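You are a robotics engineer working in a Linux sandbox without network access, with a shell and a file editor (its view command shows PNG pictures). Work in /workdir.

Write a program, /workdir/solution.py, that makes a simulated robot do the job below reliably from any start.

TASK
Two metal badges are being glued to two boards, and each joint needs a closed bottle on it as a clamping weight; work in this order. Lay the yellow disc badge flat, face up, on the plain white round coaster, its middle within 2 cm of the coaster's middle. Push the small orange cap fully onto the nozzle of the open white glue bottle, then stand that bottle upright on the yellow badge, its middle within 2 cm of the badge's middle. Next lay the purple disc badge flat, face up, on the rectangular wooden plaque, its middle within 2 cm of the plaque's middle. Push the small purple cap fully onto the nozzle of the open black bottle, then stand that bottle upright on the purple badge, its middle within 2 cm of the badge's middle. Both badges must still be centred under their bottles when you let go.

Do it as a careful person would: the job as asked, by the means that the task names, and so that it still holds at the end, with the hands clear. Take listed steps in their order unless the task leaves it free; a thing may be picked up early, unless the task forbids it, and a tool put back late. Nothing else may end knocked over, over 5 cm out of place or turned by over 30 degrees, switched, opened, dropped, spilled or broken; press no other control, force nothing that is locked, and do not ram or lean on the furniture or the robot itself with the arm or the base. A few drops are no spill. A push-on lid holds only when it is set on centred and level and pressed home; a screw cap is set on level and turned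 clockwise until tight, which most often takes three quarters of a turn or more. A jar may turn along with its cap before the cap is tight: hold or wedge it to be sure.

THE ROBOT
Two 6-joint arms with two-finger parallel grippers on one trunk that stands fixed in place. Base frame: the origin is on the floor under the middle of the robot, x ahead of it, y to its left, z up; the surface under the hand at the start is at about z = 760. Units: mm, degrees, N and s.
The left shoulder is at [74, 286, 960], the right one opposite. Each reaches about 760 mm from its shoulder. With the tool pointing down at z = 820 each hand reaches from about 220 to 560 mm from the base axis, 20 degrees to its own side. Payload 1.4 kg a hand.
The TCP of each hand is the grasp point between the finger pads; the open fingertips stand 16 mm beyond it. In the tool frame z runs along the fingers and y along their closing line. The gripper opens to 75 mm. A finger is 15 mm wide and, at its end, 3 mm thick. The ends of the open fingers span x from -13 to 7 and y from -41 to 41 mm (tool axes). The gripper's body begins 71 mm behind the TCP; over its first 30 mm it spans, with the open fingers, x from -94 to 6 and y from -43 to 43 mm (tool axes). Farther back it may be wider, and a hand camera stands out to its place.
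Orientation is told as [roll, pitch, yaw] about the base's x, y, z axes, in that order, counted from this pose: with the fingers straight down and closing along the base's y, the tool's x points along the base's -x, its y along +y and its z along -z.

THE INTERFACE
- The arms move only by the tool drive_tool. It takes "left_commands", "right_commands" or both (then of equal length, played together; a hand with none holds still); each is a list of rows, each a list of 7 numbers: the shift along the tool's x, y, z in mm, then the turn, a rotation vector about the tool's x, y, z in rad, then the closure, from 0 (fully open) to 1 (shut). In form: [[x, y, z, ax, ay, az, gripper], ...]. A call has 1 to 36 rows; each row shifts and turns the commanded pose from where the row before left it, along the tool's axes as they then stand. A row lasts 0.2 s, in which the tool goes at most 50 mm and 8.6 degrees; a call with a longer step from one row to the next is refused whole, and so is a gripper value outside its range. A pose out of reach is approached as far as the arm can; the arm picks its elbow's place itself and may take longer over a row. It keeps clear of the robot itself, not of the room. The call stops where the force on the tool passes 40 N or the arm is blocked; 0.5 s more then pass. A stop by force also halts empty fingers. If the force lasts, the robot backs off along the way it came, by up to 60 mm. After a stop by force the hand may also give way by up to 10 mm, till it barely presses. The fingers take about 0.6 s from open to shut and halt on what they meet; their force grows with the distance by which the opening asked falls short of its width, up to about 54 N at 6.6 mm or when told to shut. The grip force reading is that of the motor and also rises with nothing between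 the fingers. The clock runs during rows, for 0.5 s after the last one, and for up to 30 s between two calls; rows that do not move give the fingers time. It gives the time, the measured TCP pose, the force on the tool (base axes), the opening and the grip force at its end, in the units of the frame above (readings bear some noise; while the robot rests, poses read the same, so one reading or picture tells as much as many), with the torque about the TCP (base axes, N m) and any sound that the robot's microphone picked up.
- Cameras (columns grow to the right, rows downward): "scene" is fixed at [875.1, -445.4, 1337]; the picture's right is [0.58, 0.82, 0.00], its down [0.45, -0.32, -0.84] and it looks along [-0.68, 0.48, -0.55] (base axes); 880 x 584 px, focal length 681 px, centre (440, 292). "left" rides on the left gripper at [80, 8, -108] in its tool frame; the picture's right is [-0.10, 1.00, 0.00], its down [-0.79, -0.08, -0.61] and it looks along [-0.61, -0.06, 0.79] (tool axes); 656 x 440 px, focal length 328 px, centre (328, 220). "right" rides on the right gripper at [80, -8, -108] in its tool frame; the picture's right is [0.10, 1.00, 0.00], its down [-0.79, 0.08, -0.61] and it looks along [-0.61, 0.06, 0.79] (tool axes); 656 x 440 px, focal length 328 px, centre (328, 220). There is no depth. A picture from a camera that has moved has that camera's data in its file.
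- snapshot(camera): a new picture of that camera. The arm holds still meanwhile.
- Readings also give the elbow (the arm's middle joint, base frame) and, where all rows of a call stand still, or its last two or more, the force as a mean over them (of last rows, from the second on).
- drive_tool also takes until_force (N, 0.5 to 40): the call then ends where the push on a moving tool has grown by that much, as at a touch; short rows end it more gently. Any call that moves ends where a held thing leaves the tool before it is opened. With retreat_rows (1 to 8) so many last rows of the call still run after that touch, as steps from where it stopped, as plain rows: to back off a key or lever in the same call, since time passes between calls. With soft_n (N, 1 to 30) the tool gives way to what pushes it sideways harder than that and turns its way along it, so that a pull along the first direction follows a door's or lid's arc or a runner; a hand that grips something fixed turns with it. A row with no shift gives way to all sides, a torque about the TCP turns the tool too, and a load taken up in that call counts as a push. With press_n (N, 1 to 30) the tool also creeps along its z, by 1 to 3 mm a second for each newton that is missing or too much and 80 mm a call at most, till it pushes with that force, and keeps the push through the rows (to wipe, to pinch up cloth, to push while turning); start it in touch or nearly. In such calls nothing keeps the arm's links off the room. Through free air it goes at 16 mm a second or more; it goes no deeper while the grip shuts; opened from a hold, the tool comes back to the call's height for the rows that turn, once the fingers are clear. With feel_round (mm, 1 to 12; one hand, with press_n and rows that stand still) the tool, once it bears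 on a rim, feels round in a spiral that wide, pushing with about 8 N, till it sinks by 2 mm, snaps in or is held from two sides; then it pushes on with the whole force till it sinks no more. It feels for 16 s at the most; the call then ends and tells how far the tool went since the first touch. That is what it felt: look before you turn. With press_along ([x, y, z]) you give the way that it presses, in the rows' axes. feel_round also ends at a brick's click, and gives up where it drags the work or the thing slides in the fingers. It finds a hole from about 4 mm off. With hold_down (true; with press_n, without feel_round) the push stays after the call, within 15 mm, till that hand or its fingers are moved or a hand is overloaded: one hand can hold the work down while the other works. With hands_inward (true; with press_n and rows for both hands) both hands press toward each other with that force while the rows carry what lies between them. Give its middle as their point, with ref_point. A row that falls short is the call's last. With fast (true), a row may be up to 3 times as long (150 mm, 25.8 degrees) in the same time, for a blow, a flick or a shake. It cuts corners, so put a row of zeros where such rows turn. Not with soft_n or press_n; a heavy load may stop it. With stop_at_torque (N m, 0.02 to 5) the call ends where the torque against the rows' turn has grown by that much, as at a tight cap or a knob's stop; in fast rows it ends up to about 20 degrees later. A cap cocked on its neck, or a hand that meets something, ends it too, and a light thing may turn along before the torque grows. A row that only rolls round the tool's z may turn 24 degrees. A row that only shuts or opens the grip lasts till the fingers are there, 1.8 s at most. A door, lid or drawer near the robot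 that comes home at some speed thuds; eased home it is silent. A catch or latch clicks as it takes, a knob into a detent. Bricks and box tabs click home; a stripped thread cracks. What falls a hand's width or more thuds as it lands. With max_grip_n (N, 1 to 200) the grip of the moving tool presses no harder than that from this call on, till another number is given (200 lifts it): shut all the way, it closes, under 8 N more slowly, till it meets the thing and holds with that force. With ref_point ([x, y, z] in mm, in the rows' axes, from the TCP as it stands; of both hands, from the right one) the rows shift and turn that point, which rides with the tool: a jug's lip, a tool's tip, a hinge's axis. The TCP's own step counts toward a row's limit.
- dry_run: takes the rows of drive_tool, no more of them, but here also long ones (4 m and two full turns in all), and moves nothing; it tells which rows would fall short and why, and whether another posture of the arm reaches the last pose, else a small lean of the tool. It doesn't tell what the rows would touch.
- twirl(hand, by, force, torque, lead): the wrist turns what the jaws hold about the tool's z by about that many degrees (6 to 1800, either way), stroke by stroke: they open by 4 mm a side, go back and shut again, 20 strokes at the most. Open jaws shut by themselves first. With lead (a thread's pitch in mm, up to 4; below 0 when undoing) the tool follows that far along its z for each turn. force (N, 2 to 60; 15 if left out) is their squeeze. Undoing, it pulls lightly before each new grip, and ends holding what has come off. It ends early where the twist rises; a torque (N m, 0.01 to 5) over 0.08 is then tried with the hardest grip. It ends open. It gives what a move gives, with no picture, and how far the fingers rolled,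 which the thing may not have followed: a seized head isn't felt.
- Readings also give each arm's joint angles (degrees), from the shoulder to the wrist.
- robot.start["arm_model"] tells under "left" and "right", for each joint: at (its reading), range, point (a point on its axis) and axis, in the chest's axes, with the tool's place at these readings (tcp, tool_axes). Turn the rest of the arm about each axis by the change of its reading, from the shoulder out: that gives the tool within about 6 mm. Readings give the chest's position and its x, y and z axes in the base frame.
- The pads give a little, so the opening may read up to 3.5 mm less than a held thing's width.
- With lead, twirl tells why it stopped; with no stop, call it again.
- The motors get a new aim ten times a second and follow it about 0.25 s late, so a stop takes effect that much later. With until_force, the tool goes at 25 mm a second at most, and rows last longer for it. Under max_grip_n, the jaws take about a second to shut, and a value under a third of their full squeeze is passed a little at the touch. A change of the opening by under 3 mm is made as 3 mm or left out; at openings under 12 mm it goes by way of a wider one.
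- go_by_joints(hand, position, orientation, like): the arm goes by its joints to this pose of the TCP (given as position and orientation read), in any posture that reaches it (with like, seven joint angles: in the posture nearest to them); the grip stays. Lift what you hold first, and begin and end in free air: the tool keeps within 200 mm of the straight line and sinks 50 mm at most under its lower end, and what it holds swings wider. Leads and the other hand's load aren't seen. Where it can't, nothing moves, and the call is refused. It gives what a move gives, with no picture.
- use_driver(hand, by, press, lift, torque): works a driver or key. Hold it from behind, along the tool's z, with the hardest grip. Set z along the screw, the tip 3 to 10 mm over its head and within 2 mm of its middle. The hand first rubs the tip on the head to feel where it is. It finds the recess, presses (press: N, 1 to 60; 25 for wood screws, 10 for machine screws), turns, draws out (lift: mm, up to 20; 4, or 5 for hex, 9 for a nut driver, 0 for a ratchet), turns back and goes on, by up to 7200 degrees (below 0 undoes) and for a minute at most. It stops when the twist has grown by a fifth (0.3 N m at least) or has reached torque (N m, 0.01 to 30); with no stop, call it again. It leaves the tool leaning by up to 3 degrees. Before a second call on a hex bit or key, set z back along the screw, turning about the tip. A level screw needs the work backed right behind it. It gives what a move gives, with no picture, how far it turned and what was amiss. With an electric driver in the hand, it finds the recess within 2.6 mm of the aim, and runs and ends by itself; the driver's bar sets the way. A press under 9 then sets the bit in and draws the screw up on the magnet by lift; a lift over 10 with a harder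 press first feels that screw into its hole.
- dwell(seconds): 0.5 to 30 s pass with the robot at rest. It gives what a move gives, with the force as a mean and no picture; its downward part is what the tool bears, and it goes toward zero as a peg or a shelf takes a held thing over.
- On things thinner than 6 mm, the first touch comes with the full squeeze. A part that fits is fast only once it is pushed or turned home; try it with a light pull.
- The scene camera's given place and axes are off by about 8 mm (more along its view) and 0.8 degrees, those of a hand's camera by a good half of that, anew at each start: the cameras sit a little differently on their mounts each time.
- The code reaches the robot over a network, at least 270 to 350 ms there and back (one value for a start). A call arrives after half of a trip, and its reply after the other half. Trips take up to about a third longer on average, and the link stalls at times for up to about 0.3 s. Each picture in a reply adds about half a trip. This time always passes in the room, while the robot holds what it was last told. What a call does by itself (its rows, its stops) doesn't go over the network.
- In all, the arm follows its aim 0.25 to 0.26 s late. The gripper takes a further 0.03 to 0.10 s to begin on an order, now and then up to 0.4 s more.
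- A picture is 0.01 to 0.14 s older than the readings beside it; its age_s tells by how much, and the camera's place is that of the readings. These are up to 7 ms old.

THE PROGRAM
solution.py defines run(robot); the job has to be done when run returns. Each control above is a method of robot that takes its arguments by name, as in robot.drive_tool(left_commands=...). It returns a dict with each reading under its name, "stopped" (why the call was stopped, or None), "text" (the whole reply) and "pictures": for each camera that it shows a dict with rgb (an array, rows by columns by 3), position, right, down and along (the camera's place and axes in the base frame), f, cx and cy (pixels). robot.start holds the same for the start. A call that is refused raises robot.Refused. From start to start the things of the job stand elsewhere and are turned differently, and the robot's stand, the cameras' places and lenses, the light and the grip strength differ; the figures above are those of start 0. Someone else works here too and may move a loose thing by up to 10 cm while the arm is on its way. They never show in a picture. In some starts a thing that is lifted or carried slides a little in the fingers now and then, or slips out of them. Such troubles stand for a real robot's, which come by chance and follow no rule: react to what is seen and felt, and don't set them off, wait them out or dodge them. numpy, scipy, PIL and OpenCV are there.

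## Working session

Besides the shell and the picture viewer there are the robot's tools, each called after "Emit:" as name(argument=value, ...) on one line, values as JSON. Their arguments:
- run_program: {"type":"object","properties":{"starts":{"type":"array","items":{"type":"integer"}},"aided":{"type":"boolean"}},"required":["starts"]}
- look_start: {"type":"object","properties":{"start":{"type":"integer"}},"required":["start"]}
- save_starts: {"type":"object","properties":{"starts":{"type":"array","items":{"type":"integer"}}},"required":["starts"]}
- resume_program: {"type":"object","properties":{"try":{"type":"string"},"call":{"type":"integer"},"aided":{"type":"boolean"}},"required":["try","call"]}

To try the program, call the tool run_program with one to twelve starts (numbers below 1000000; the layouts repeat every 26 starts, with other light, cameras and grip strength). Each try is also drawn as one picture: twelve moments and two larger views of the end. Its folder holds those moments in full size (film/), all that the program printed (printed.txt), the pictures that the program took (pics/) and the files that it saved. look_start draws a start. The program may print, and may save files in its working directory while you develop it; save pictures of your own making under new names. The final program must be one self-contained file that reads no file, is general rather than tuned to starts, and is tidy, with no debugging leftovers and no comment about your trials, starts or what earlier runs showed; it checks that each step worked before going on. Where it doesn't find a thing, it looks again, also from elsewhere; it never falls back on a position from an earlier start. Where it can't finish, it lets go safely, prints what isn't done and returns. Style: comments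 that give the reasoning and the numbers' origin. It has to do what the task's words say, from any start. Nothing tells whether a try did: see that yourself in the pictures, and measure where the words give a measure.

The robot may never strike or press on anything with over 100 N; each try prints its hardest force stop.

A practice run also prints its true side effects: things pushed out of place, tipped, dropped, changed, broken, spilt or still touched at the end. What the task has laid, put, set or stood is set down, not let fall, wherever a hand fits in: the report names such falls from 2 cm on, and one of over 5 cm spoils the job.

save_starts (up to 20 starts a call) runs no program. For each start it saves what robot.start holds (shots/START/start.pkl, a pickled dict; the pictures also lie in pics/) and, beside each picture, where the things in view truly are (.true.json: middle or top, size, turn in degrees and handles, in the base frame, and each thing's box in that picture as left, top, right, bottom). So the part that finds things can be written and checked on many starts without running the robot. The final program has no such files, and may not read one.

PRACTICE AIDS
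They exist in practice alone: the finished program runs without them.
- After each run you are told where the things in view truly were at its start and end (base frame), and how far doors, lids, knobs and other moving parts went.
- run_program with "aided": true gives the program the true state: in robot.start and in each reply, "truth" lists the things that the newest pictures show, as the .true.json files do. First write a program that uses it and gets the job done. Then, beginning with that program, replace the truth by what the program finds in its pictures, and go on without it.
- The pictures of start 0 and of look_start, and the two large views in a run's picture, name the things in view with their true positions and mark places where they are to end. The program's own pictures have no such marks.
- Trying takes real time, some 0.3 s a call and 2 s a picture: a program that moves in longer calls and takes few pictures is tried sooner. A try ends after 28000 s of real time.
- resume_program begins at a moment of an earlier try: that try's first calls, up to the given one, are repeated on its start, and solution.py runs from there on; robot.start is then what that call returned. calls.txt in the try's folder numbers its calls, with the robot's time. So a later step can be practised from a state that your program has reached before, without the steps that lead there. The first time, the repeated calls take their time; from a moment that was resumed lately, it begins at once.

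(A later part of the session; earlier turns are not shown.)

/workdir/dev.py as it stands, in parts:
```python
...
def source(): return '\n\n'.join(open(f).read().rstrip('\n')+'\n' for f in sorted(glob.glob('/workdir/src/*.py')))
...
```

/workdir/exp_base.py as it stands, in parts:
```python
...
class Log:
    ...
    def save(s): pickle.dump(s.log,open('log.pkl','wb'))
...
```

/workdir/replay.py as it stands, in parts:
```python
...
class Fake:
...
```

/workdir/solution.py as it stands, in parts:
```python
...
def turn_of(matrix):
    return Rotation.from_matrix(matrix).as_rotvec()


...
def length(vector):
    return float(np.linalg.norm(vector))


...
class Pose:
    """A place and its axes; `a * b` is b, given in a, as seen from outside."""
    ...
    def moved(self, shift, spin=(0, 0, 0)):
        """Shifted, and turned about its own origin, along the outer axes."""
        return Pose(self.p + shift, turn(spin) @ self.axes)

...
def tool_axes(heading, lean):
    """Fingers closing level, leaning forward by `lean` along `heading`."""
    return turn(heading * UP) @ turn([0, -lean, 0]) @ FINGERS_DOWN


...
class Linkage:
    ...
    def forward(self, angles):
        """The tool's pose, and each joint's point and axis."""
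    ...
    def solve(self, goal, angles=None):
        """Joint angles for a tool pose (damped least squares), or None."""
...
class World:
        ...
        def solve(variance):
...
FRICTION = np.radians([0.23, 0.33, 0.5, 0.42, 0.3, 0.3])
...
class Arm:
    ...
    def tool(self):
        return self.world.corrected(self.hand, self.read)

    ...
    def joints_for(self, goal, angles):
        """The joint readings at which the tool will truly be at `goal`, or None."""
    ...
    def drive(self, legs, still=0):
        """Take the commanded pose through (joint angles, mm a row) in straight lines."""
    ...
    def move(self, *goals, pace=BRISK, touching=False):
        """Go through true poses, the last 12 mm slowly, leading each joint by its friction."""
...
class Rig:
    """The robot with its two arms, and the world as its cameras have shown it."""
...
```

```bash
cd /workdir && cat > t_lag.py <<'E'
import sys,replay as R,glob,numpy as np
from dev import *
np.set_printoptions(precision=2,suppress=True,linewidth=220,formatter={'float':lambda x:'%5.2f'%x})
d=glob.glob('runs/%03d_*'%int(sys.argv[1]))[0]
ns={}; exec(compile(open(d+'/solution.py').read().split('# ---- development wrapper')[0],'sol','exec'),ns); F=R.Fake(d)
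Arm=ns['Arm']; osend=Arm.send; last={}
def send(self,rows,**k):
    a0=self.angles.copy(); sag=self.sag.copy()
    try: return osend(self,rows,**k)
    finally:
        c=self.linkage.solve(self.command,self.angles); D=np.degrees
        c0=last.get(self,a0); last[self]=c
        print('%3d'%F.i,self.hand[0],'n%2d'%len(rows),'dcmd',np.clip(D(c-c0),-9.99,9.99),'dq',np.clip(D(self.angles-a0),-9.99,9.99),'lag',D(c-self.angles),'sag',D(sag), self.held.name if self.held else '')
Arm.send=send
try: ns['run'](F)
except R.End as e: print(e)
E
python3 t_lag.py 8 | sed -n '1,75p'; python3 - <<'E'
import pickle
L=pickle.load(open('/workdir/runs/008_start4/log.pkl','rb'))
print(repr(L[64][2]['heard']), [l[2].get('heard') for l in L[60:66]])
E
```

```text
  1 r n10 dcmd [-9.99 -9.99  9.99 -9.99 -2.78 -9.99] dq [-9.99 -9.99  9.99 -9.99 -2.54 -9.99] lag [-0.16  0.36 -0.43 -0.46 -0.24 -0.40] sag [ 0.00  0.00  0.00  0.00  0.00  0.00] 
  2 l n 1 dcmd [ 0.00  0.00 -0.00  0.00  0.00  0.00] dq [-0.02  0.01 -0.01  0.00 -0.00 -0.02] lag [ 0.02 -0.01  0.01 -0.00  0.00  0.02] sag [ 0.00  0.00  0.00  0.00  0.00  0.00] 
  3 l n 7 dcmd [-4.24  6.20  9.99 -9.99  0.87 -9.99] dq [-3.76  5.84  9.99 -9.99  1.29 -9.99] lag [-0.46  0.34  0.63 -0.61 -0.42 -0.18] sag [ 0.00  0.00  0.00  0.00  0.00  0.00] 
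  5 l n 4 dcmd [-0.11  7.78  0.73 -8.84  0.13 -0.16] dq [-0.42  7.70  1.16 -9.13 -0.08 -0.38] lag [-0.21  0.51  0.07 -0.23 -0.22 -0.10] sag [-0.23  0.02  0.13 -0.19 -0.12  0.12] 
  7 l n 1 dcmd [ 0.29  0.23 -0.85  1.18 -0.39 -0.07] dq [ 0.09  0.12 -0.33  0.78 -0.35 -0.13] lag [-0.08  0.63 -0.56  0.23 -0.30 -0.13] sag [-0.23  0.18  0.13  0.19 -0.12  0.12] 
  8 l n 2 dcmd [-0.18  0.12 -0.19 -1.22  0.72  0.31] dq [-0.19  0.32 -0.38 -1.24  0.10  0.01] lag [-0.07  0.43 -0.37  0.25  0.32  0.17] sag [-0.23  0.30 -0.06 -0.19 -0.00  0.12] 
  9 l n 3 dcmd [ 0.25 -0.85  1.20  1.70 -0.18  0.04] dq [ 0.02  0.06  0.64  1.80 -0.01 -0.08] lag [ 0.17 -0.49  0.19  0.14  0.15  0.29] sag [-0.23  0.10  0.13  0.67  0.02  0.12] 
 10 l n 4 dcmd [ 0.17 -0.25 -1.45 -1.78  0.02  0.19] dq [ 0.30 -0.21 -0.66 -1.53  0.17  0.29] lag [ 0.04 -0.53 -0.59 -0.11  0.01  0.19] sag [-0.06 -0.16 -0.31 -0.27  0.02  0.12] 
 11 l n 4 dcmd [-0.59  1.53  1.53 -0.64 -0.41 -0.56] dq [-0.34  0.47  0.66 -0.93 -0.14 -0.14] lag [-0.21  0.53  0.28  0.18 -0.26 -0.24] sag [-0.19 -0.20 -0.09  0.31  0.02  0.12] 
 12 l n 2 dcmd [ 0.02 -0.73 -0.37  0.13  0.28  0.35] dq [-0.09 -0.09  0.03 -0.04 -0.10  0.01] lag [-0.10 -0.11 -0.12  0.35  0.12  0.10] sag [-0.19 -0.20 -0.09  0.31  0.02  0.12] 
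 13 l n 3 dcmd [ 0.00  0.00 -0.00  0.00  0.00  0.00] dq [-0.08  0.00 -0.07  0.06  0.08 -0.08] lag [-0.02 -0.11 -0.05  0.29  0.04  0.18] sag [-0.19 -0.20 -0.09  0.31  0.02  0.12] 
 15 l n 5 dcmd [-0.09 -4.39 -2.17  6.09  0.02  0.08] dq [-0.11 -3.86 -1.71  5.95 -0.03  0.05] lag [-0.05 -0.63 -0.59  0.47  0.12  0.13] sag [-0.19 -0.20 -0.09  0.31  0.02  0.12] yellow badge
 17 l n 6 dcmd [ 0.08  9.99 -9.99  9.99  3.35  9.99] dq [ 0.19  9.99 -9.99  9.99  3.08  9.99] lag [-0.17  0.59 -0.53  0.35  0.36  0.43] sag [-0.19 -0.30 -0.09  0.05  0.02  0.12] yellow badge
 19 l n 5 dcmd [ 0.60  2.42  1.94 -3.99 -0.10  0.48] dq [ 0.23  2.31  1.32 -3.56 -0.00  0.52] lag [ 0.27  0.72  0.03 -0.09  0.20  0.27] sag [-0.19  0.27 -0.04 -0.06  0.06  0.13] yellow badge
 20 l n 1 dcmd [ 0.23  0.14 -1.45  1.25  0.00 -0.76] dq [ 0.33  0.41 -0.86  0.99  0.15 -0.14] lag [ 0.17  0.45 -0.56  0.16  0.05 -0.35] sag [ 0.04  0.40 -0.48  0.34  0.06 -0.02] yellow badge
 22 l n 1 dcmd [ 0.14 -0.28  1.31 -1.54  0.35  0.84] dq [ 0.02  0.04  0.54 -1.17  0.04  0.03] lag [ 0.25  0.17  0.25 -0.25  0.44  0.38] sag [-0.07  0.13 -0.06 -0.25  0.06 -0.05] yellow badge
 23 l n 2 dcmd [ 0.02  0.92  0.13 -0.54  0.02  0.13] dq [ 0.03  0.24  0.41 -0.71  0.21  0.31] lag [ 0.24  0.85 -0.04 -0.08  0.25  0.19] sag [ 0.02  0.13 -0.26  0.18  0.14  0.08] yellow badge
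 24 l n 2 dcmd [-0.22 -0.73 -0.22  0.25 -0.11 -0.11] dq [-0.02 -0.09  0.10  0.01  0.12  0.08] lag [ 0.04  0.21 -0.36  0.16  0.03  0.00] sag [ 0.02  0.13 -0.26  0.18  0.14  0.08] yellow badge
 25 l n 1 dcmd [ 0.00 -0.00  0.00 -0.00  0.00  0.00] dq [-0.07  0.01  0.02 -0.03 -0.02 -0.07] lag [ 0.11  0.20 -0.37  0.19  0.04  0.07] sag [ 0.02  0.13 -0.26  0.18  0.14  0.08] yellow badge
 26 l n 5 dcmd [ 0.30 -7.13 -0.59  7.38  0.23  0.45] dq [ 0.33 -6.03 -0.96  7.55  0.23  0.15] lag [ 0.08 -0.89 -0.00  0.02  0.05  0.37] sag [ 0.02  0.13 -0.26  0.18  0.14  0.08] 
 28 l n 1 dcmd [ 0.00  0.00 -0.00 -0.00  0.00  0.00] dq [-0.04 -0.10 -0.01  0.01  0.01  0.11] lag [ 0.04 -0.75 -0.10  0.07  0.07  0.14] sag [ 0.02 -0.55  0.48 -0.40  0.14  0.08] 
 29 l n 7 dcmd [ 9.99  1.14 -2.95  4.46 -3.95 -9.99] dq [ 9.99  0.17 -2.83  4.21 -3.63 -9.99] lag [ 0.44  0.23 -0.22  0.32 -0.25 -0.25] sag [ 0.02 -0.55  0.48 -0.40  0.14  0.08] 
 31 l n 4 dcmd [ 0.30  6.84  1.19 -7.98 -0.11  0.59] dq [ 0.54  6.41  0.90 -7.21 -0.08  0.22] lag [ 0.14  0.73  0.03 -0.47 -0.24  0.04] sag [ 0.21 -0.09  0.27 -0.10  0.05  0.05] 
 33 l n 1 dcmd [-0.21  0.47 -0.35  0.04  0.34  0.21] dq [-0.22  0.71 -0.27 -0.10  0.10  0.22] lag [ 0.09  0.55 -0.12 -0.38  0.03 -0.06] sag [ 0.21  0.41  0.27 -0.05  0.05  0.05] 
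 34 l n 2 dcmd [ 0.43 -0.84  1.00  0.37 -0.27 -0.38] dq [ 0.32 -0.00  0.37  0.23  0.04 -0.27] lag [ 0.21 -0.29  0.50 -0.24 -0.27 -0.18] sag [ 0.21  0.22  0.37 -0.05  0.05  0.05] 
 35 l n 2 dcmd [-0.44 -0.18 -0.91 -0.45 -0.11  0.57] dq [-0.26 -0.02 -0.02 -0.35 -0.15  0.24] lag [ 0.02 -0.45 -0.39 -0.34 -0.23  0.16] sag [ 0.21  0.04  0.37 -0.05  0.03  0.12] 
 36 l n 1 dcmd [ 0.33 -0.16 -0.25  0.97  0.38 -0.50] dq [ 0.18 -0.01 -0.43  0.54  0.03 -0.31] lag [ 0.17 -0.59 -0.20  0.09  0.12 -0.03] sag [ 0.25 -0.12  0.11  0.08  0.03  0.12] 
 37 l n 1 dcmd [ 0.08  0.34  0.49 -0.42 -0.09  0.30] dq [ 0.02  0.05 -0.05  0.09 -0.10  0.02] lag [ 0.23 -0.31  0.33 -0.42  0.12  0.24] sag [ 0.25 -0.25  0.29 -0.33  0.03  0.26] 
 38 l n 3 dcmd [ 0.00  0.00 -0.00  0.00  0.00 -0.00] dq [ 0.17 -0.05  0.18 -0.12  0.24  0.16] lag [ 0.06 -0.25  0.16 -0.30 -0.11  0.08] sag [ 0.25 -0.25  0.29 -0.33  0.03  0.26] 
 40 l n 4 dcmd [ 0.19 -2.94 -2.18  4.88  0.18  0.24] dq [-0.02 -2.52 -1.33  4.03 -0.01 -0.06] lag [ 0.25 -0.66 -0.70  0.53  0.06  0.32] sag [ 0.25 -0.25  0.29 -0.33  0.03  0.26] orange cap
 42 l n20 dcmd [-9.99 -9.99 -9.52  9.99 -0.17 -0.05] dq [-9.99 -9.99 -9.52  9.99  0.08  0.19] lag [-0.15  0.62 -0.68  0.27 -0.18 -0.05] sag [ 0.25 -0.33 -0.20  0.11  0.03  0.26] orange cap
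 44 l n 4 dcmd [-0.71  2.81  2.00 -3.30  0.50 -0.61] dq [-0.48  2.99  1.05 -2.61  0.24 -0.27] lag [-0.38  0.51  0.19 -0.38  0.08 -0.48] sag [ 0.08  0.29 -0.20  0.11  0.03  0.25] orange cap
 45 l n 2 dcmd [-0.23 -0.75 -1.07  0.07 -0.46 -0.43] dq [-0.34 -0.09 -0.43 -0.19 -0.25 -0.24] lag [-0.26 -0.14 -0.45 -0.11 -0.14 -0.67] sag [-0.15  0.19 -0.32  0.04  0.03 -0.18] orange cap
 46 l n 2 dcmd [ 0.57  0.23  0.95  0.70  0.71 -0.19] dq [ 0.34  0.08 -0.03  0.34  0.50 -0.45] lag [-0.03  0.01  0.53  0.25  0.07 -0.40] sag [-0.03  0.19 -0.32  0.04  0.16 -0.37] orange cap
 48 l n 2 dcmd [ 0.15  0.48  1.59 -2.44 -0.68  1.03] dq [ 0.00  0.03  2.00 -2.19 -0.34  0.46] lag [ 0.10  0.55  0.03  0.03 -0.22  0.11] sag [-0.25  0.19  0.03 -0.18 -0.22 -0.10] orange cap
 49 l n 2 dcmd [ 0.12 -0.15 -1.48  1.45  0.53 -0.60] dq [ 0.05 -0.02 -0.71  1.03  0.17 -0.15] lag [ 0.16  0.42 -0.74  0.45  0.14 -0.34] sag [-0.13  0.22 -0.47  0.45 -0.22 -0.19] orange cap
 50 l n 1 dcmd [-0.04  0.03  1.24 -1.25 -0.07  0.37] dq [-0.08  0.05  0.11 -0.65  0.01  0.02] lag [ 0.20  0.40  0.39 -0.15  0.07  0.01] sag [-0.07  0.22 -0.24  0.03 -0.16 -0.19] orange cap
 51 l n 1 dcmd [ 0.14 -0.15  0.13  1.07 -0.04 -0.02] dq [ 0.11  0.05  0.23  0.53  0.02  0.11] lag [ 0.23  0.20  0.30  0.39  0.01 -0.12] sag [-0.03  0.22 -0.11  0.27 -0.16 -0.19] orange cap
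 53 l n 2 dcmd [-0.05  0.48  0.91 -2.22  0.08 -0.31] dq [-0.04  0.43  0.67 -1.52 -0.03 -0.34] lag [ 0.24  0.29  0.51 -0.33  0.16 -0.07] sag [ 0.00  0.22 -0.11 -0.03 -0.16 -0.19] orange cap
 54 l n 1 dcmd [ 0.08 -0.56  0.77 -0.88  0.04  0.46] dq [ 0.10 -0.07  1.02 -1.15  0.12  0.10] lag [ 0.22 -0.20  0.26 -0.06  0.08  0.30] sag [ 0.00  0.22 -0.11 -0.03 -0.16 -0.19] orange cap
 55 l n 2 dcmd [-0.19  0.51  0.74 -0.86 -0.32  0.01] dq [-0.05  0.06  0.91 -0.77 -0.05  0.24] lag [ 0.08  0.25  0.09 -0.15 -0.19  0.06] sag [ 0.00  0.22 -0.11 -0.03 -0.16 -0.19] orange cap
 56 l n 1 dcmd [ 0.09  0.32  0.73 -0.87  0.11 -0.44] dq [-0.00  0.04  0.73 -0.98 -0.06 -0.30] lag [ 0.17  0.53  0.09 -0.04 -0.02 -0.08] sag [ 0.00  0.22 -0.11 -0.03 -0.16 -0.19] orange cap
 57 l n 1 dcmd [ 0.00  0.17  0.55 -0.65  0.14  0.44] dq [ 0.03  0.02  0.44 -0.45  0.01  0.03] lag [ 0.14  0.68  0.20 -0.24  0.11  0.33] sag [ 0.00  0.22 -0.11 -0.03 -0.16 -0.19] orange cap
 58 l n 1 dcmd [-0.07  0.12  0.52 -0.64 -0.03  0.00] dq [-0.09  0.05  0.46 -0.51  0.00  0.01] lag [ 0.15  0.75  0.26 -0.37  0.07  0.31] sag [ 0.00  0.22 -0.11 -0.03 -0.16 -0.19] orange cap
 59 l n 1 dcmd [ 0.16  0.12  0.51 -0.64 -0.02  0.00] dq [ 0.10  0.10  0.52 -0.52  0.00 -0.00] lag [ 0.22  0.77  0.25 -0.49  0.05  0.32] sag [ 0.00  0.22 -0.11 -0.03 -0.16 -0.19] orange cap
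 61 l n 5 dcmd [-0.16  0.43 -0.07  0.77 -0.14 -0.25] dq [-0.06  0.10 -0.09  0.04  0.03 -0.13] lag [ 0.11  1.11  0.25  0.21 -0.08  0.12] sag [ 0.00  0.22 -0.11 -0.03 -0.16 -0.19] orange cap
 62 l n 5 dcmd [-0.00  0.81  0.60  0.14 -0.02  0.00] dq [ 0.00  0.28 -0.31  0.33  0.02  0.10] lag [ 0.11  1.64  1.15  0.02 -0.12  0.02] sag [ 0.00  0.22 -0.11 -0.03 -0.16 -0.19] orange cap
 63 l n 5 dcmd [-0.00  0.81  0.65  0.08 -0.02  0.00] dq [-0.00  0.02  0.08 -0.11 -0.00 -0.00] lag [ 0.11  2.42  1.72  0.21 -0.13  0.02] sag [ 0.00  0.22 -0.11 -0.03 -0.16 -0.19] orange cap
 64 l n 5 dcmd [-0.00  0.82  0.64  0.08 -0.02  0.00] dq [ 0.02  0.21  0.01 -0.02  0.00  0.02] lag [ 0.09  3.03  2.35  0.31 -0.15  0.01] sag [ 0.00  0.22 -0.11 -0.03 -0.16 -0.19] orange cap
 66 l n 5 dcmd [-0.00  0.84  0.80 -0.11 -0.02  0.01] dq [-0.01 -0.12  0.29 -0.27 -0.00 -0.01] lag [ 0.10  3.99  2.86  0.47 -0.17  0.03] sag [ 0.00  0.22 -0.11 -0.03 -0.16 -0.19] orange cap
 67 l n 5 dcmd [-0.00  0.82  0.64  0.08 -0.02  0.00] dq [ 0.02  0.08 -0.09  0.11 -0.02 -0.08] lag [ 0.08  4.73  3.60  0.44 -0.17  0.12] sag [ 0.00  0.22 -0.11 -0.03 -0.16 -0.19] orange cap
 68 l n 5 dcmd [-0.00  1.06  0.75  0.24 -0.02  0.01] dq [-0.03 -0.02  0.17 -0.15  0.01  0.07] lag [ 0.11  5.82  4.18  0.83 -0.21  0.05] sag [ 0.00  0.22 -0.11 -0.03 -0.16 -0.19] orange cap
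 69 l n 5 dcmd [-0.00  1.09  0.84  0.13 -0.02  0.00] dq [ 0.10 -0.04  0.47 -0.13 -0.00 -0.00] lag [ 0.01  6.95  4.55  1.09 -0.23  0.06] sag [ 0.00  0.22 -0.11 -0.03 -0.16 -0.19] orange cap
 70 l n 6 dcmd [-0.00  1.14  1.03 -0.13 -0.02  0.01] dq [-0.01  0.53  0.16 -0.09 -0.00 -0.01] lag [ 0.02  7.55  5.42  1.06 -0.25  0.07] sag [ 0.00  0.22 -0.11 -0.03 -0.16 -0.19] orange cap
 72 l n11 dcmd [-0.00 -3.80 -2.09 -1.84  0.07 -0.01] dq [-0.06 -1.07  0.10 -0.52  0.01  0.04] lag [ 0.07  4.83  3.23 -0.26 -0.19  0.02] sag [ 0.00  0.22 -0.11 -0.03 -0.16 -0.19] orange cap
 73 l n12 dcmd [-0.00 -4.29 -3.81  0.39  0.07 -0.02] dq [ 0.00 -0.12 -0.30  0.22 -0.00  0.00] lag [ 0.07  0.66 -0.28 -0.09 -0.11 -0.00] sag [ 0.00  0.22 -0.11 -0.03 -0.16 -0.19] orange cap
 74 l n 1 dcmd [-0.07 -0.44  0.17  0.06 -0.05 -0.19] dq [ 0.00 -0.03  0.02  0.01  0.00  0.00] lag [ 0.00  0.25 -0.13 -0.04 -0.16 -0.19] sag [ 0.00  0.22 -0.11 -0.03 -0.16 -0.19] orange cap
 75 l n 1 dcmd [-0.00  0.00 -0.00  0.00 -0.00 -0.00] dq [ 0.01  0.03 -0.02 -0.01  0.00  0.01] lag [-0.01  0.22 -0.11 -0.03 -0.16 -0.20] sag [ 0.00  0.22 -0.11 -0.03 -0.16 -0.19] orange cap
 76 l n 5 dcmd [-0.03 -4.06 -6.74  9.99 -0.08  0.04] dq [-0.21 -3.03 -6.52  9.99 -0.02 -0.11] lag [ 0.17 -0.81 -0.32  0.24 -0.22 -0.06] sag [ 0.00  0.22 -0.11 -0.03 -0.16 -0.19] 
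 78 l n 1 dcmd [ 0.00 -0.01  0.01 -0.00  0.00 -0.00] dq [ 0.02 -0.11  0.07 -0.10  0.06  0.02] lag [ 0.09 -0.68 -0.28  0.26 -0.24 -0.14] sag [ 0.00 -0.48  0.18 -0.18 -0.16 -0.19] 
 79 l n 9 dcmd [-0.07 -9.99  9.99 -9.99 -0.03  0.48] dq [-0.05 -9.99  9.99 -9.99 -0.29  0.40] lag [ 0.06  0.30  0.39 -0.09  0.03 -0.06] sag [ 0.00 -0.48  0.18 -0.18 -0.16 -0.19] 
 81 l n 5 dcmd [ 0.04  9.99 -9.99 -4.01  0.46  0.26] dq [-0.07  9.99 -9.99 -3.77  0.23  0.11] lag [ 0.13  0.49 -0.59 -0.37  0.31  0.05] sag [ 0.00 -0.03 -0.11  0.33 -0.16 -0.19] 
 83 l n 1 dcmd [ 0.16  0.21 -0.11 -0.02  0.49  0.28] dq [ 0.08  0.28 -0.27 -0.10  0.52 -0.04] lag [ 0.14  0.39 -0.47 -0.20  0.27  0.28] sag [ 0.00  0.16 -0.09  0.05  0.01 -0.19] 
 84 l n 1 dcmd [-0.13 -0.33  0.50  0.25 -0.30 -0.30] dq [ 0.03 -0.04  0.04 -0.10  0.02  0.02] lag [-0.03  0.10 -0.01  0.15 -0.05 -0.04] sag [ 0.00  0.06  0.02  0.05 -0.03 -0.02] 
 85 l n 3 dcmd [-0.00  0.00  0.00 -0.00  0.00 -0.00] dq [-0.09  0.00  0.02 -0.03 -0.09  0.01] lag [ 0.06  0.09 -0.03  0.17  0.04 -0.06] sag [ 0.00  0.06  0.02  0.05 -0.03 -0.02] 
 87 l n 5 dcmd [-0.08 -3.33 -3.36  6.20 -0.19  0.02] dq [ 0.03 -2.23 -2.20  6.59 -0.04 -0.08] lag [-0.04 -0.95 -1.14 -0.37 -0.09  0.01] sag [ 0.00  0.06  0.02  0.05 -0.03 -0.02] white bottle
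 89 l n 8 dcmd [ 9.99  5.45 -9.46  2.14 -0.10  0.05] dq [ 9.99  4.24 -9.34  2.41 -0.23  0.23] lag [ 0.10  0.33 -1.28 -0.67 -0.00 -0.24] sag [ 0.00 -0.62 -0.64 -0.79 -0.03 -0.02] white bottle
 91 l n 4 dcmd [-0.57  2.56  2.14 -4.04 -0.94 -0.72] dq [-0.29  2.72  1.13 -3.51 -0.46 -0.52] lag [-0.23  0.17 -0.24 -1.28 -0.47 -0.49] sag [ 0.00 -0.00 -0.78 -0.79 -0.03 -0.02] white bottle
 93 l n 1 dcmd [-0.16 -0.34  0.43 -0.59 -0.16 -0.15] dq [-0.12  0.17 -0.02 -0.22 -0.15 -0.53] lag [-0.33 -0.21  0.14 -1.67 -0.45 -0.15] sag [ 0.00 -0.16 -0.74 -0.86 -0.17 -0.19] white bottle
 94 l n 2 dcmd [-0.03  0.82  0.98 -1.56  0.43  0.96] dq [-0.06  0.23  0.93 -1.35  0.12  0.55] lag [-0.30  0.38  0.19 -1.87 -0.14  0.25] sag [-0.10 -0.16 -0.36 -1.25 -0.17  0.15] white bottle
 95 l n 2 dcmd [ 0.19 -0.54 -0.55  0.62 -0.03 -0.10] dq [ 0.12 -0.08  0.07 -0.29  0.16  0.10] lag [-0.22 -0.08 -0.43 -0.96 -0.33  0.04] sag [-0.10 -0.16 -0.36 -1.25 -0.17  0.15] white bottle
 96 l n 1 dcmd [-0.00 -0.01  0.00  0.00 -0.00 -0.00] dq [-0.09  0.04 -0.02 -0.72 -0.09 -0.17] lag [-0.13 -0.13 -0.41 -0.23 -0.24  0.21] sag [-0.10 -0.16 -0.36 -1.25 -0.17  0.15] white bottle
 97 l n 1 dcmd [ 0.00  0.00 -0.00 -0.00  0.00  0.00] dq [-0.02  0.03 -0.18  0.06 -0.05  0.24] lag [-0.11 -0.15 -0.23 -0.29 -0.19 -0.03] sag [-0.10 -0.16 -0.36 -1.25 -0.17  0.15] 
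 98 l n 6 dcmd [ 0.14 -9.99  9.99  1.92  0.18  0.26] dq [ 0.13 -9.99  9.99  0.92 -0.01  0.10] lag [-0.10 -0.75  0.53  0.71  0.01  0.13] sag [-0.10 -0.16 -0.36 -1.25 -0.17  0.15] 
100 l n10 dcmd [-9.99 -9.99 -9.99  9.99  0.39 -0.58] dq [-9.99 -9.99 -9.99  9.99  0.23 -0.21] lag [-0.28  0.50 -0.74  0.64  0.08 -0.39] sag [-0.10 -0.43  0.02  0.30 -0.17  0.15] 
'snap' [None, None, None, None, 'snap', None]
```

```bash
cd /workdir && cat > e4.py <<'E'
def run(robot):
    rig=Rig(robot); arm=rig.arms['left']; rng=np.random.default_rng(1)
    np.set_printoptions(precision=2,suppress=True,linewidth=200)
    base=Pose([420,200,930],tool_axes(-0.2,np.radians(15)))
    arm.move(base)
    def go(goal,lead,pace,least):
        a=arm.joints_for(goal,arm.angles); way=np.clip((a-arm.angles)/0.002,-1,1)
        c=a+lead*FRICTION/0.85*way; end=arm.linkage.forward(c)[0]
        d=max(length(end.p-arm.command.p),320*length(turn_of(end.axes@arm.command.axes.T)))
        a0=arm.angles
        arm.drive([(c,min(pace,d/least+1e-3))])
        m=np.abs(way)==1
        return arm.tool.p-goal.p, np.where(m,np.degrees(c-arm.angles)*way,np.nan), np.where(m,np.degrees(c-arm.angles),np.nan)
    for lead,pace,least in [(0.85,6,1),(0.5,6,1),(0.85,2,3),(0.6,2,3),(0.85,1,5)]:
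        rng=np.random.default_rng(1); M=[];L=[];S=[]
        for k in range(14):
            goal=base.moved(rng.normal(0,2.0,3),rng.normal(0,0.004,3))
            m,l,s=go(goal,lead,pace,least); M.append(m); L.append(l); S.append(s)
        M=np.array(M); print(lead,pace,least,'rms',np.sqrt((M**2).mean(0)),'max',np.abs(M).max(0),'lag',np.nanmean(L,0),'sd',np.nanstd(L,0),'sag',np.nanmean(S,0))
E
python3 - <<'E'
from dev import *
open('solution.py','w').write(source()+'\n'+open('e4.py').read())
E
```

```text
(no output)
```

Emit:
run_program(starts=[1,2,3])

```text
start 1: the program ran to its end; ended at 113 s after 71 calls; force stops 0; side effects: none; picture: runs/009_start1/film.png
truly, at the start (base frame, mm): badge blank middle [460.0, 170.0, 763.0], turned -90.0 degrees; blank coaster middle [550.0, 130.0, 762.0], turned -90.0 degrees; glue bottle middle [550.0, 250.0, 832.0], turned -90.0 degrees; badge blank middle [450.0, -120.0, 763.0], turned -90.0 degrees; wooden plaque middle [550.0, -70.0, 767.0], turned -90.0 degrees; resin bottle middle [550.0, -210.0, 832.0], turned -90.0 degrees; glue bottle cap middle [450.0, -10.0, 773.0], turned -90.0 degrees; resin bottle cap middle [450.0, 70.0, 773.0], turned -90.0 degrees; mailer box middle [550.0, 630.0, 790.0], turned -90.0 degrees; mailer lid middle [658.0, 630.0, 913.0], turned to 105.0 degrees (shut 0.0, open 115.0)
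truly, at the end (base frame, mm): badge blank middle [460.0, 170.0, 763.0], turned -90.0 degrees; blank coaster middle [550.0, 130.0, 762.0], turned -90.0 degrees; glue bottle middle [550.0, 250.0, 832.0], turned -90.0 degrees; badge blank middle [450.0, -120.0, 763.0], turned -90.0 degrees; wooden plaque middle [550.0, -70.0, 767.0], turned -90.0 degrees; resin bottle middle [550.0, -210.0, 832.0], turned -90.0 degrees; resin bottle cap middle [450.0, 70.0, 773.0], turned -90.0 degrees; glue bottle cap middle [450.0, -10.0, 773.0], turned -90.0 degrees; order card middle [670.0, 360.0, 760.0], turned -86.0 degrees; toy brick box middle [759.0, -2.0, 775.0], turned -170.0 degrees
truly, parts that move: mailer lid turns from 0 (shut) to 115 (open) degrees: 105 at the start, 105 to 105 on the way, 105 at the end
0.85 6 1 rms [0.82 0.76 1.71] max [2.12 1.78 3.43] lag [0.26 0.53 0.42 0.2  0.34 0.27] sd [0.1  0.16 0.23 0.18 0.18 0.12] sag [ 0.05 -0.15 -0.12  0.03 -0.21  0.01]
0.5 6 1 rms [0.82 0.73 1.84] max [1.87 1.39 3.83] lag [0.17 0.52 0.34 0.14 0.19 0.17] sd [0.08 0.2  0.21 0.16 0.14 0.11] sag [ 0.07 -0.21 -0.02  0.   -0.11 -0.01]
0.85 2 3 rms [1.13 1.04 1.95] max [2.72 2.01 3.35] lag [0.19 0.58 0.58 0.31 0.33 0.22] sd [0.08 0.18 0.28 0.29 0.18 0.14] sag [ 0.07 -0.33 -0.33  0.2  -0.2  -0.07]
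0.6 2 3 rms [0.8  1.05 2.27] max [1.78 2.14 3.83] lag [0.23 0.5  0.48 0.36 0.37 0.26] sd [0.12 0.17 0.3  0.26 0.21 0.14] sag [ 0.11 -0.22 -0.35  0.35 -0.23 -0.08]
0.85 1 5 rms [0.63 1.   2.04] max [1.19 2.06 3.71] lag [0.2  0.55 0.49 0.32 0.38 0.25] sd [0.17 0.15 0.35 0.35 0.14 0.19] sag [ 0.12 -0.17 -0.44  0.41  0.06  0.12]

start 2: the program ran to its end; ended at 114 s after 71 calls; force stops 0; side effects: none; picture: runs/009_start2/film.png
truly, at the start (base frame, mm): badge blank middle [410.0, 170.0, 763.0], turned -90.0 degrees; blank coaster middle [500.0, 130.0, 762.0], turned -90.0 degrees; glue bottle middle [500.0, 250.0, 832.0], turned -90.0 degrees; badge blank middle [400.0, -120.0, 763.0], turned -90.0 degrees; wooden plaque middle [500.0, -70.0, 767.0], turned -90.0 degrees; resin bottle middle [500.0, -210.0, 832.0], turned -90.0 degrees; resin bottle cap middle [400.0, 70.0, 773.0], turned -90.0 degrees; glue bottle cap middle [400.0, -10.0, 773.0], turned -90.0 degrees
truly, at the end (base frame, mm): badge blank middle [410.0, 170.0, 763.0], turned -90.0 degrees; blank coaster middle [500.0, 130.0, 762.0], turned -90.0 degrees; glue bottle middle [500.0, 250.0, 832.0], turned -90.0 degrees; badge blank middle [400.0, -120.0, 763.0], turned -90.0 degrees; wooden plaque middle [500.0, -70.0, 767.0], turned -90.0 degrees; resin bottle middle [500.0, -210.0, 832.0], turned -90.0 degrees; resin bottle cap middle [400.0, 70.0, 773.0], turned -90.0 degrees; glue bottle cap middle [400.0, -10.0, 773.0], turned -90.0 degrees; order card middle [620.0, 360.0, 760.0], turned -86.0 degrees; toy brick box middle [709.0, -2.0, 775.0], turned -170.0 degrees; small eraser middle [771.0, 39.0, 765.0], turned -17.0 degrees; eraser middle [670.0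, 500.0, 766.0], turned -70.0 degrees; square highlighter middle [731.0, -49.0, 767.0], turned 87.0 degrees; square highlighter middle [741.0, -62.0, 767.0], turned 88.0 degrees; rubber stamp middle [830.0, 300.0, 799.0], turned -80.0 degrees
truly, parts that move: flamingo pencil pouch zip slider slides from 0 (shut) to 209 (open) mm: 0 at the start, 0 to 0 on the way, 0 at the end
0.85 6 1 rms [0.93 0.68 2.44] max [1.94 1.23 4.83] lag [0.22 0.72 0.54 0.31 0.23 0.28] sd [0.1  0.16 0.2  0.22 0.14 0.14] sag [ 0.03 -0.61 -0.07 -0.01 -0.05 -0.01]
0.5 6 1 rms [1.03 0.8  2.56] max [1.78 1.94 4.53] lag [0.18 0.55 0.56 0.36 0.3  0.27] sd [0.1  0.22 0.16 0.11 0.17 0.14] sag [-0.01 -0.44 -0.15  0.04 -0.18 -0.06]
0.85 2 3 rms [0.76 0.72 2.33] max [1.66 1.54 3.71] lag [0.23 0.64 0.64 0.43 0.31 0.3 ] sd [0.09 0.21 0.23 0.2  0.09 0.13] sag [ 0.08 -0.46 -0.35  0.16 -0.04  0.01]
0.6 2 3 rms [1.23 0.53 2.56] max [2.46 1.34 4.23] lag [0.21 0.56 0.55 0.35 0.31 0.25] sd [0.08 0.18 0.44 0.34 0.12 0.12] sag [-0.   -0.12 -0.49  0.38 -0.09 -0.07]
0.85 1 5 rms [0.89 0.69 2.46] max [1.46 1.3  4.23] lag [0.25 0.54 0.59 0.42 0.45 0.32] sd [0.17 0.13 0.5  0.46 0.19 0.19] sag [-0.18 -0.09 -0.63  0.52 -0.39 -0.08]

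start 3: the program ran to its end; ended at 119 s after 71 calls; force stops 0; side effects: none; picture: runs/009_start3/film.png
truly, at the start (base frame, mm): badge blank middle [360.0, 220.0, 763.0], turned -90.0 degrees; blank coaster middle [450.0, 180.0, 762.0], turned -90.0 degrees; glue bottle middle [450.0, 300.0, 832.0], turned -90.0 degrees; badge blank middle [350.0, -70.0, 763.0], turned -90.0 degrees; wooden plaque middle [450.0, -20.0, 767.0], turned -90.0 degrees; resin bottle middle [450.0, -160.0, 832.0], turned -90.0 degrees; resin bottle cap middle [350.0, 120.0, 773.0], turned -90.0 degrees; glue bottle cap middle [350.0, 40.0, 773.0], turned -90.0 degrees; flamingo pencil pouch flap middle [640.0, -128.0, 773.0], turned to -0.0 degrees (shut 0.0, open 40.0)
truly, at the end (base frame, mm): badge blank middle [360.0, 220.0, 763.0], turned -90.0 degrees; blank coaster middle [450.0, 180.0, 762.0], turned -90.0 degrees; glue bottle middle [450.0, 300.0, 832.0], turned -90.0 degrees; badge blank middle [350.0, -70.0, 763.0], turned -90.0 degrees; wooden plaque middle [450.0, -20.0, 767.0], turned -90.0 degrees; resin bottle middle [450.0, -160.0, 832.0], turned -90.0 degrees; resin bottle cap middle [350.0, 120.0, 773.0], turned -90.0 degrees; glue bottle cap middle [350.0, 40.0, 773.0], turned -90.0 degrees; order card middle [570.0, 410.0, 760.0], turned -86.0 degrees; toy brick box middle [659.0, 48.0, 775.0], turned -170.0 degrees; small eraser middle [721.0, 89.0, 765.0], turned -17.0 degrees; square highlighter middle [681.0, 1.0, 767.0], turned 87.0 degrees; square highlighter middle [691.0, -12.0, 767.0], turned 88.0 degrees; flamingo pencil pouch zip slider middle [696.0, -31.0, 785.0], slid to 0.0 (shut 0.0, open 209.0); flower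 key charm middle [753.0, 67.0, 767.0], turned -90.0 degrees; highlighter cap middle [726.0, -2.0, 769.0], turned 87.0 degrees
truly, parts that move: flamingo pencil pouch flap turns from 0 (shut) to 40 (open) degrees: -0 at the start, -0 to -0 on the way, -0 at the end; flamingo pencil pouch zip slider slides from 0 (shut) to 209 (open) mm: 0 at the start, 0 to 0 on the way, 0 at the end
0.85 6 1 rms [1.08 0.42 1.41] max [2.16 0.82 2.95] lag [0.24 0.57 0.56 0.35 0.34 0.33] sd [0.09 0.17 0.23 0.13 0.13 0.12] sag [ 0.05 -0.09 -0.26  0.02  0.08 -0.01]
0.5 6 1 rms [1.06 0.62 1.96] max [2.77 1.1  3.95] lag [0.2  0.5  0.41 0.26 0.31 0.25] sd [0.09 0.16 0.25 0.23 0.07 0.15] sag [-0.07 -0.25 -0.17  0.05  0.09 -0.11]
0.85 2 3 rms [1.46 0.73 1.66] max [2.21 1.78 2.93] lag [0.21 0.56 0.55 0.29 0.37 0.29] sd [0.1  0.1  0.33 0.16 0.18 0.12] sag [ 0.06  0.01 -0.41  0.01  0.22  0.07]
0.6 2 3 rms [2.27 0.7  2.26] max [3.16 1.34 3.94] lag [0.25 0.54 0.72 0.38 0.27 0.32] sd [0.09 0.18 0.65 0.34 0.12 0.11] sag [-0.08  0.33 -0.89  0.34  0.02 -0.02]
0.85 1 5 rms [1.12 1.09 1.59] max [2.69 1.96 3.35] lag [0.21 0.58 0.44 0.31 0.32 0.17] sd [0.16 0.17 0.33 0.17 0.12 0.19] sag [-0.15 -0.13 -0.19  0.16 -0.01 -0.09]
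```

```bash
cd /workdir && python3 replay.py 8 -q 4 47 60 77 && python3 - <<'E'
import glob,pickle
from PIL import Image
import numpy as np
L=pickle.load(open('/workdir/runs/008_start4/log.pkl','rb'))
fs=sorted(glob.glob('/workdir/runs/008_start4/pics/*_left.png'))
ims=[]
for i in (60,65,71):
    k=sum('left' in e[2].get('pictures',{}) for e in L[:i]); im=Image.open(fs[k]).convert('RGB').crop((200,60,460,400)).resize((520,680),Image.BICUBIC); ims.append(np.array(im))
Image.fromarray(np.hstack(ims)).save('/workdir/pics/w.png')
E
```

```text
(no output)
```

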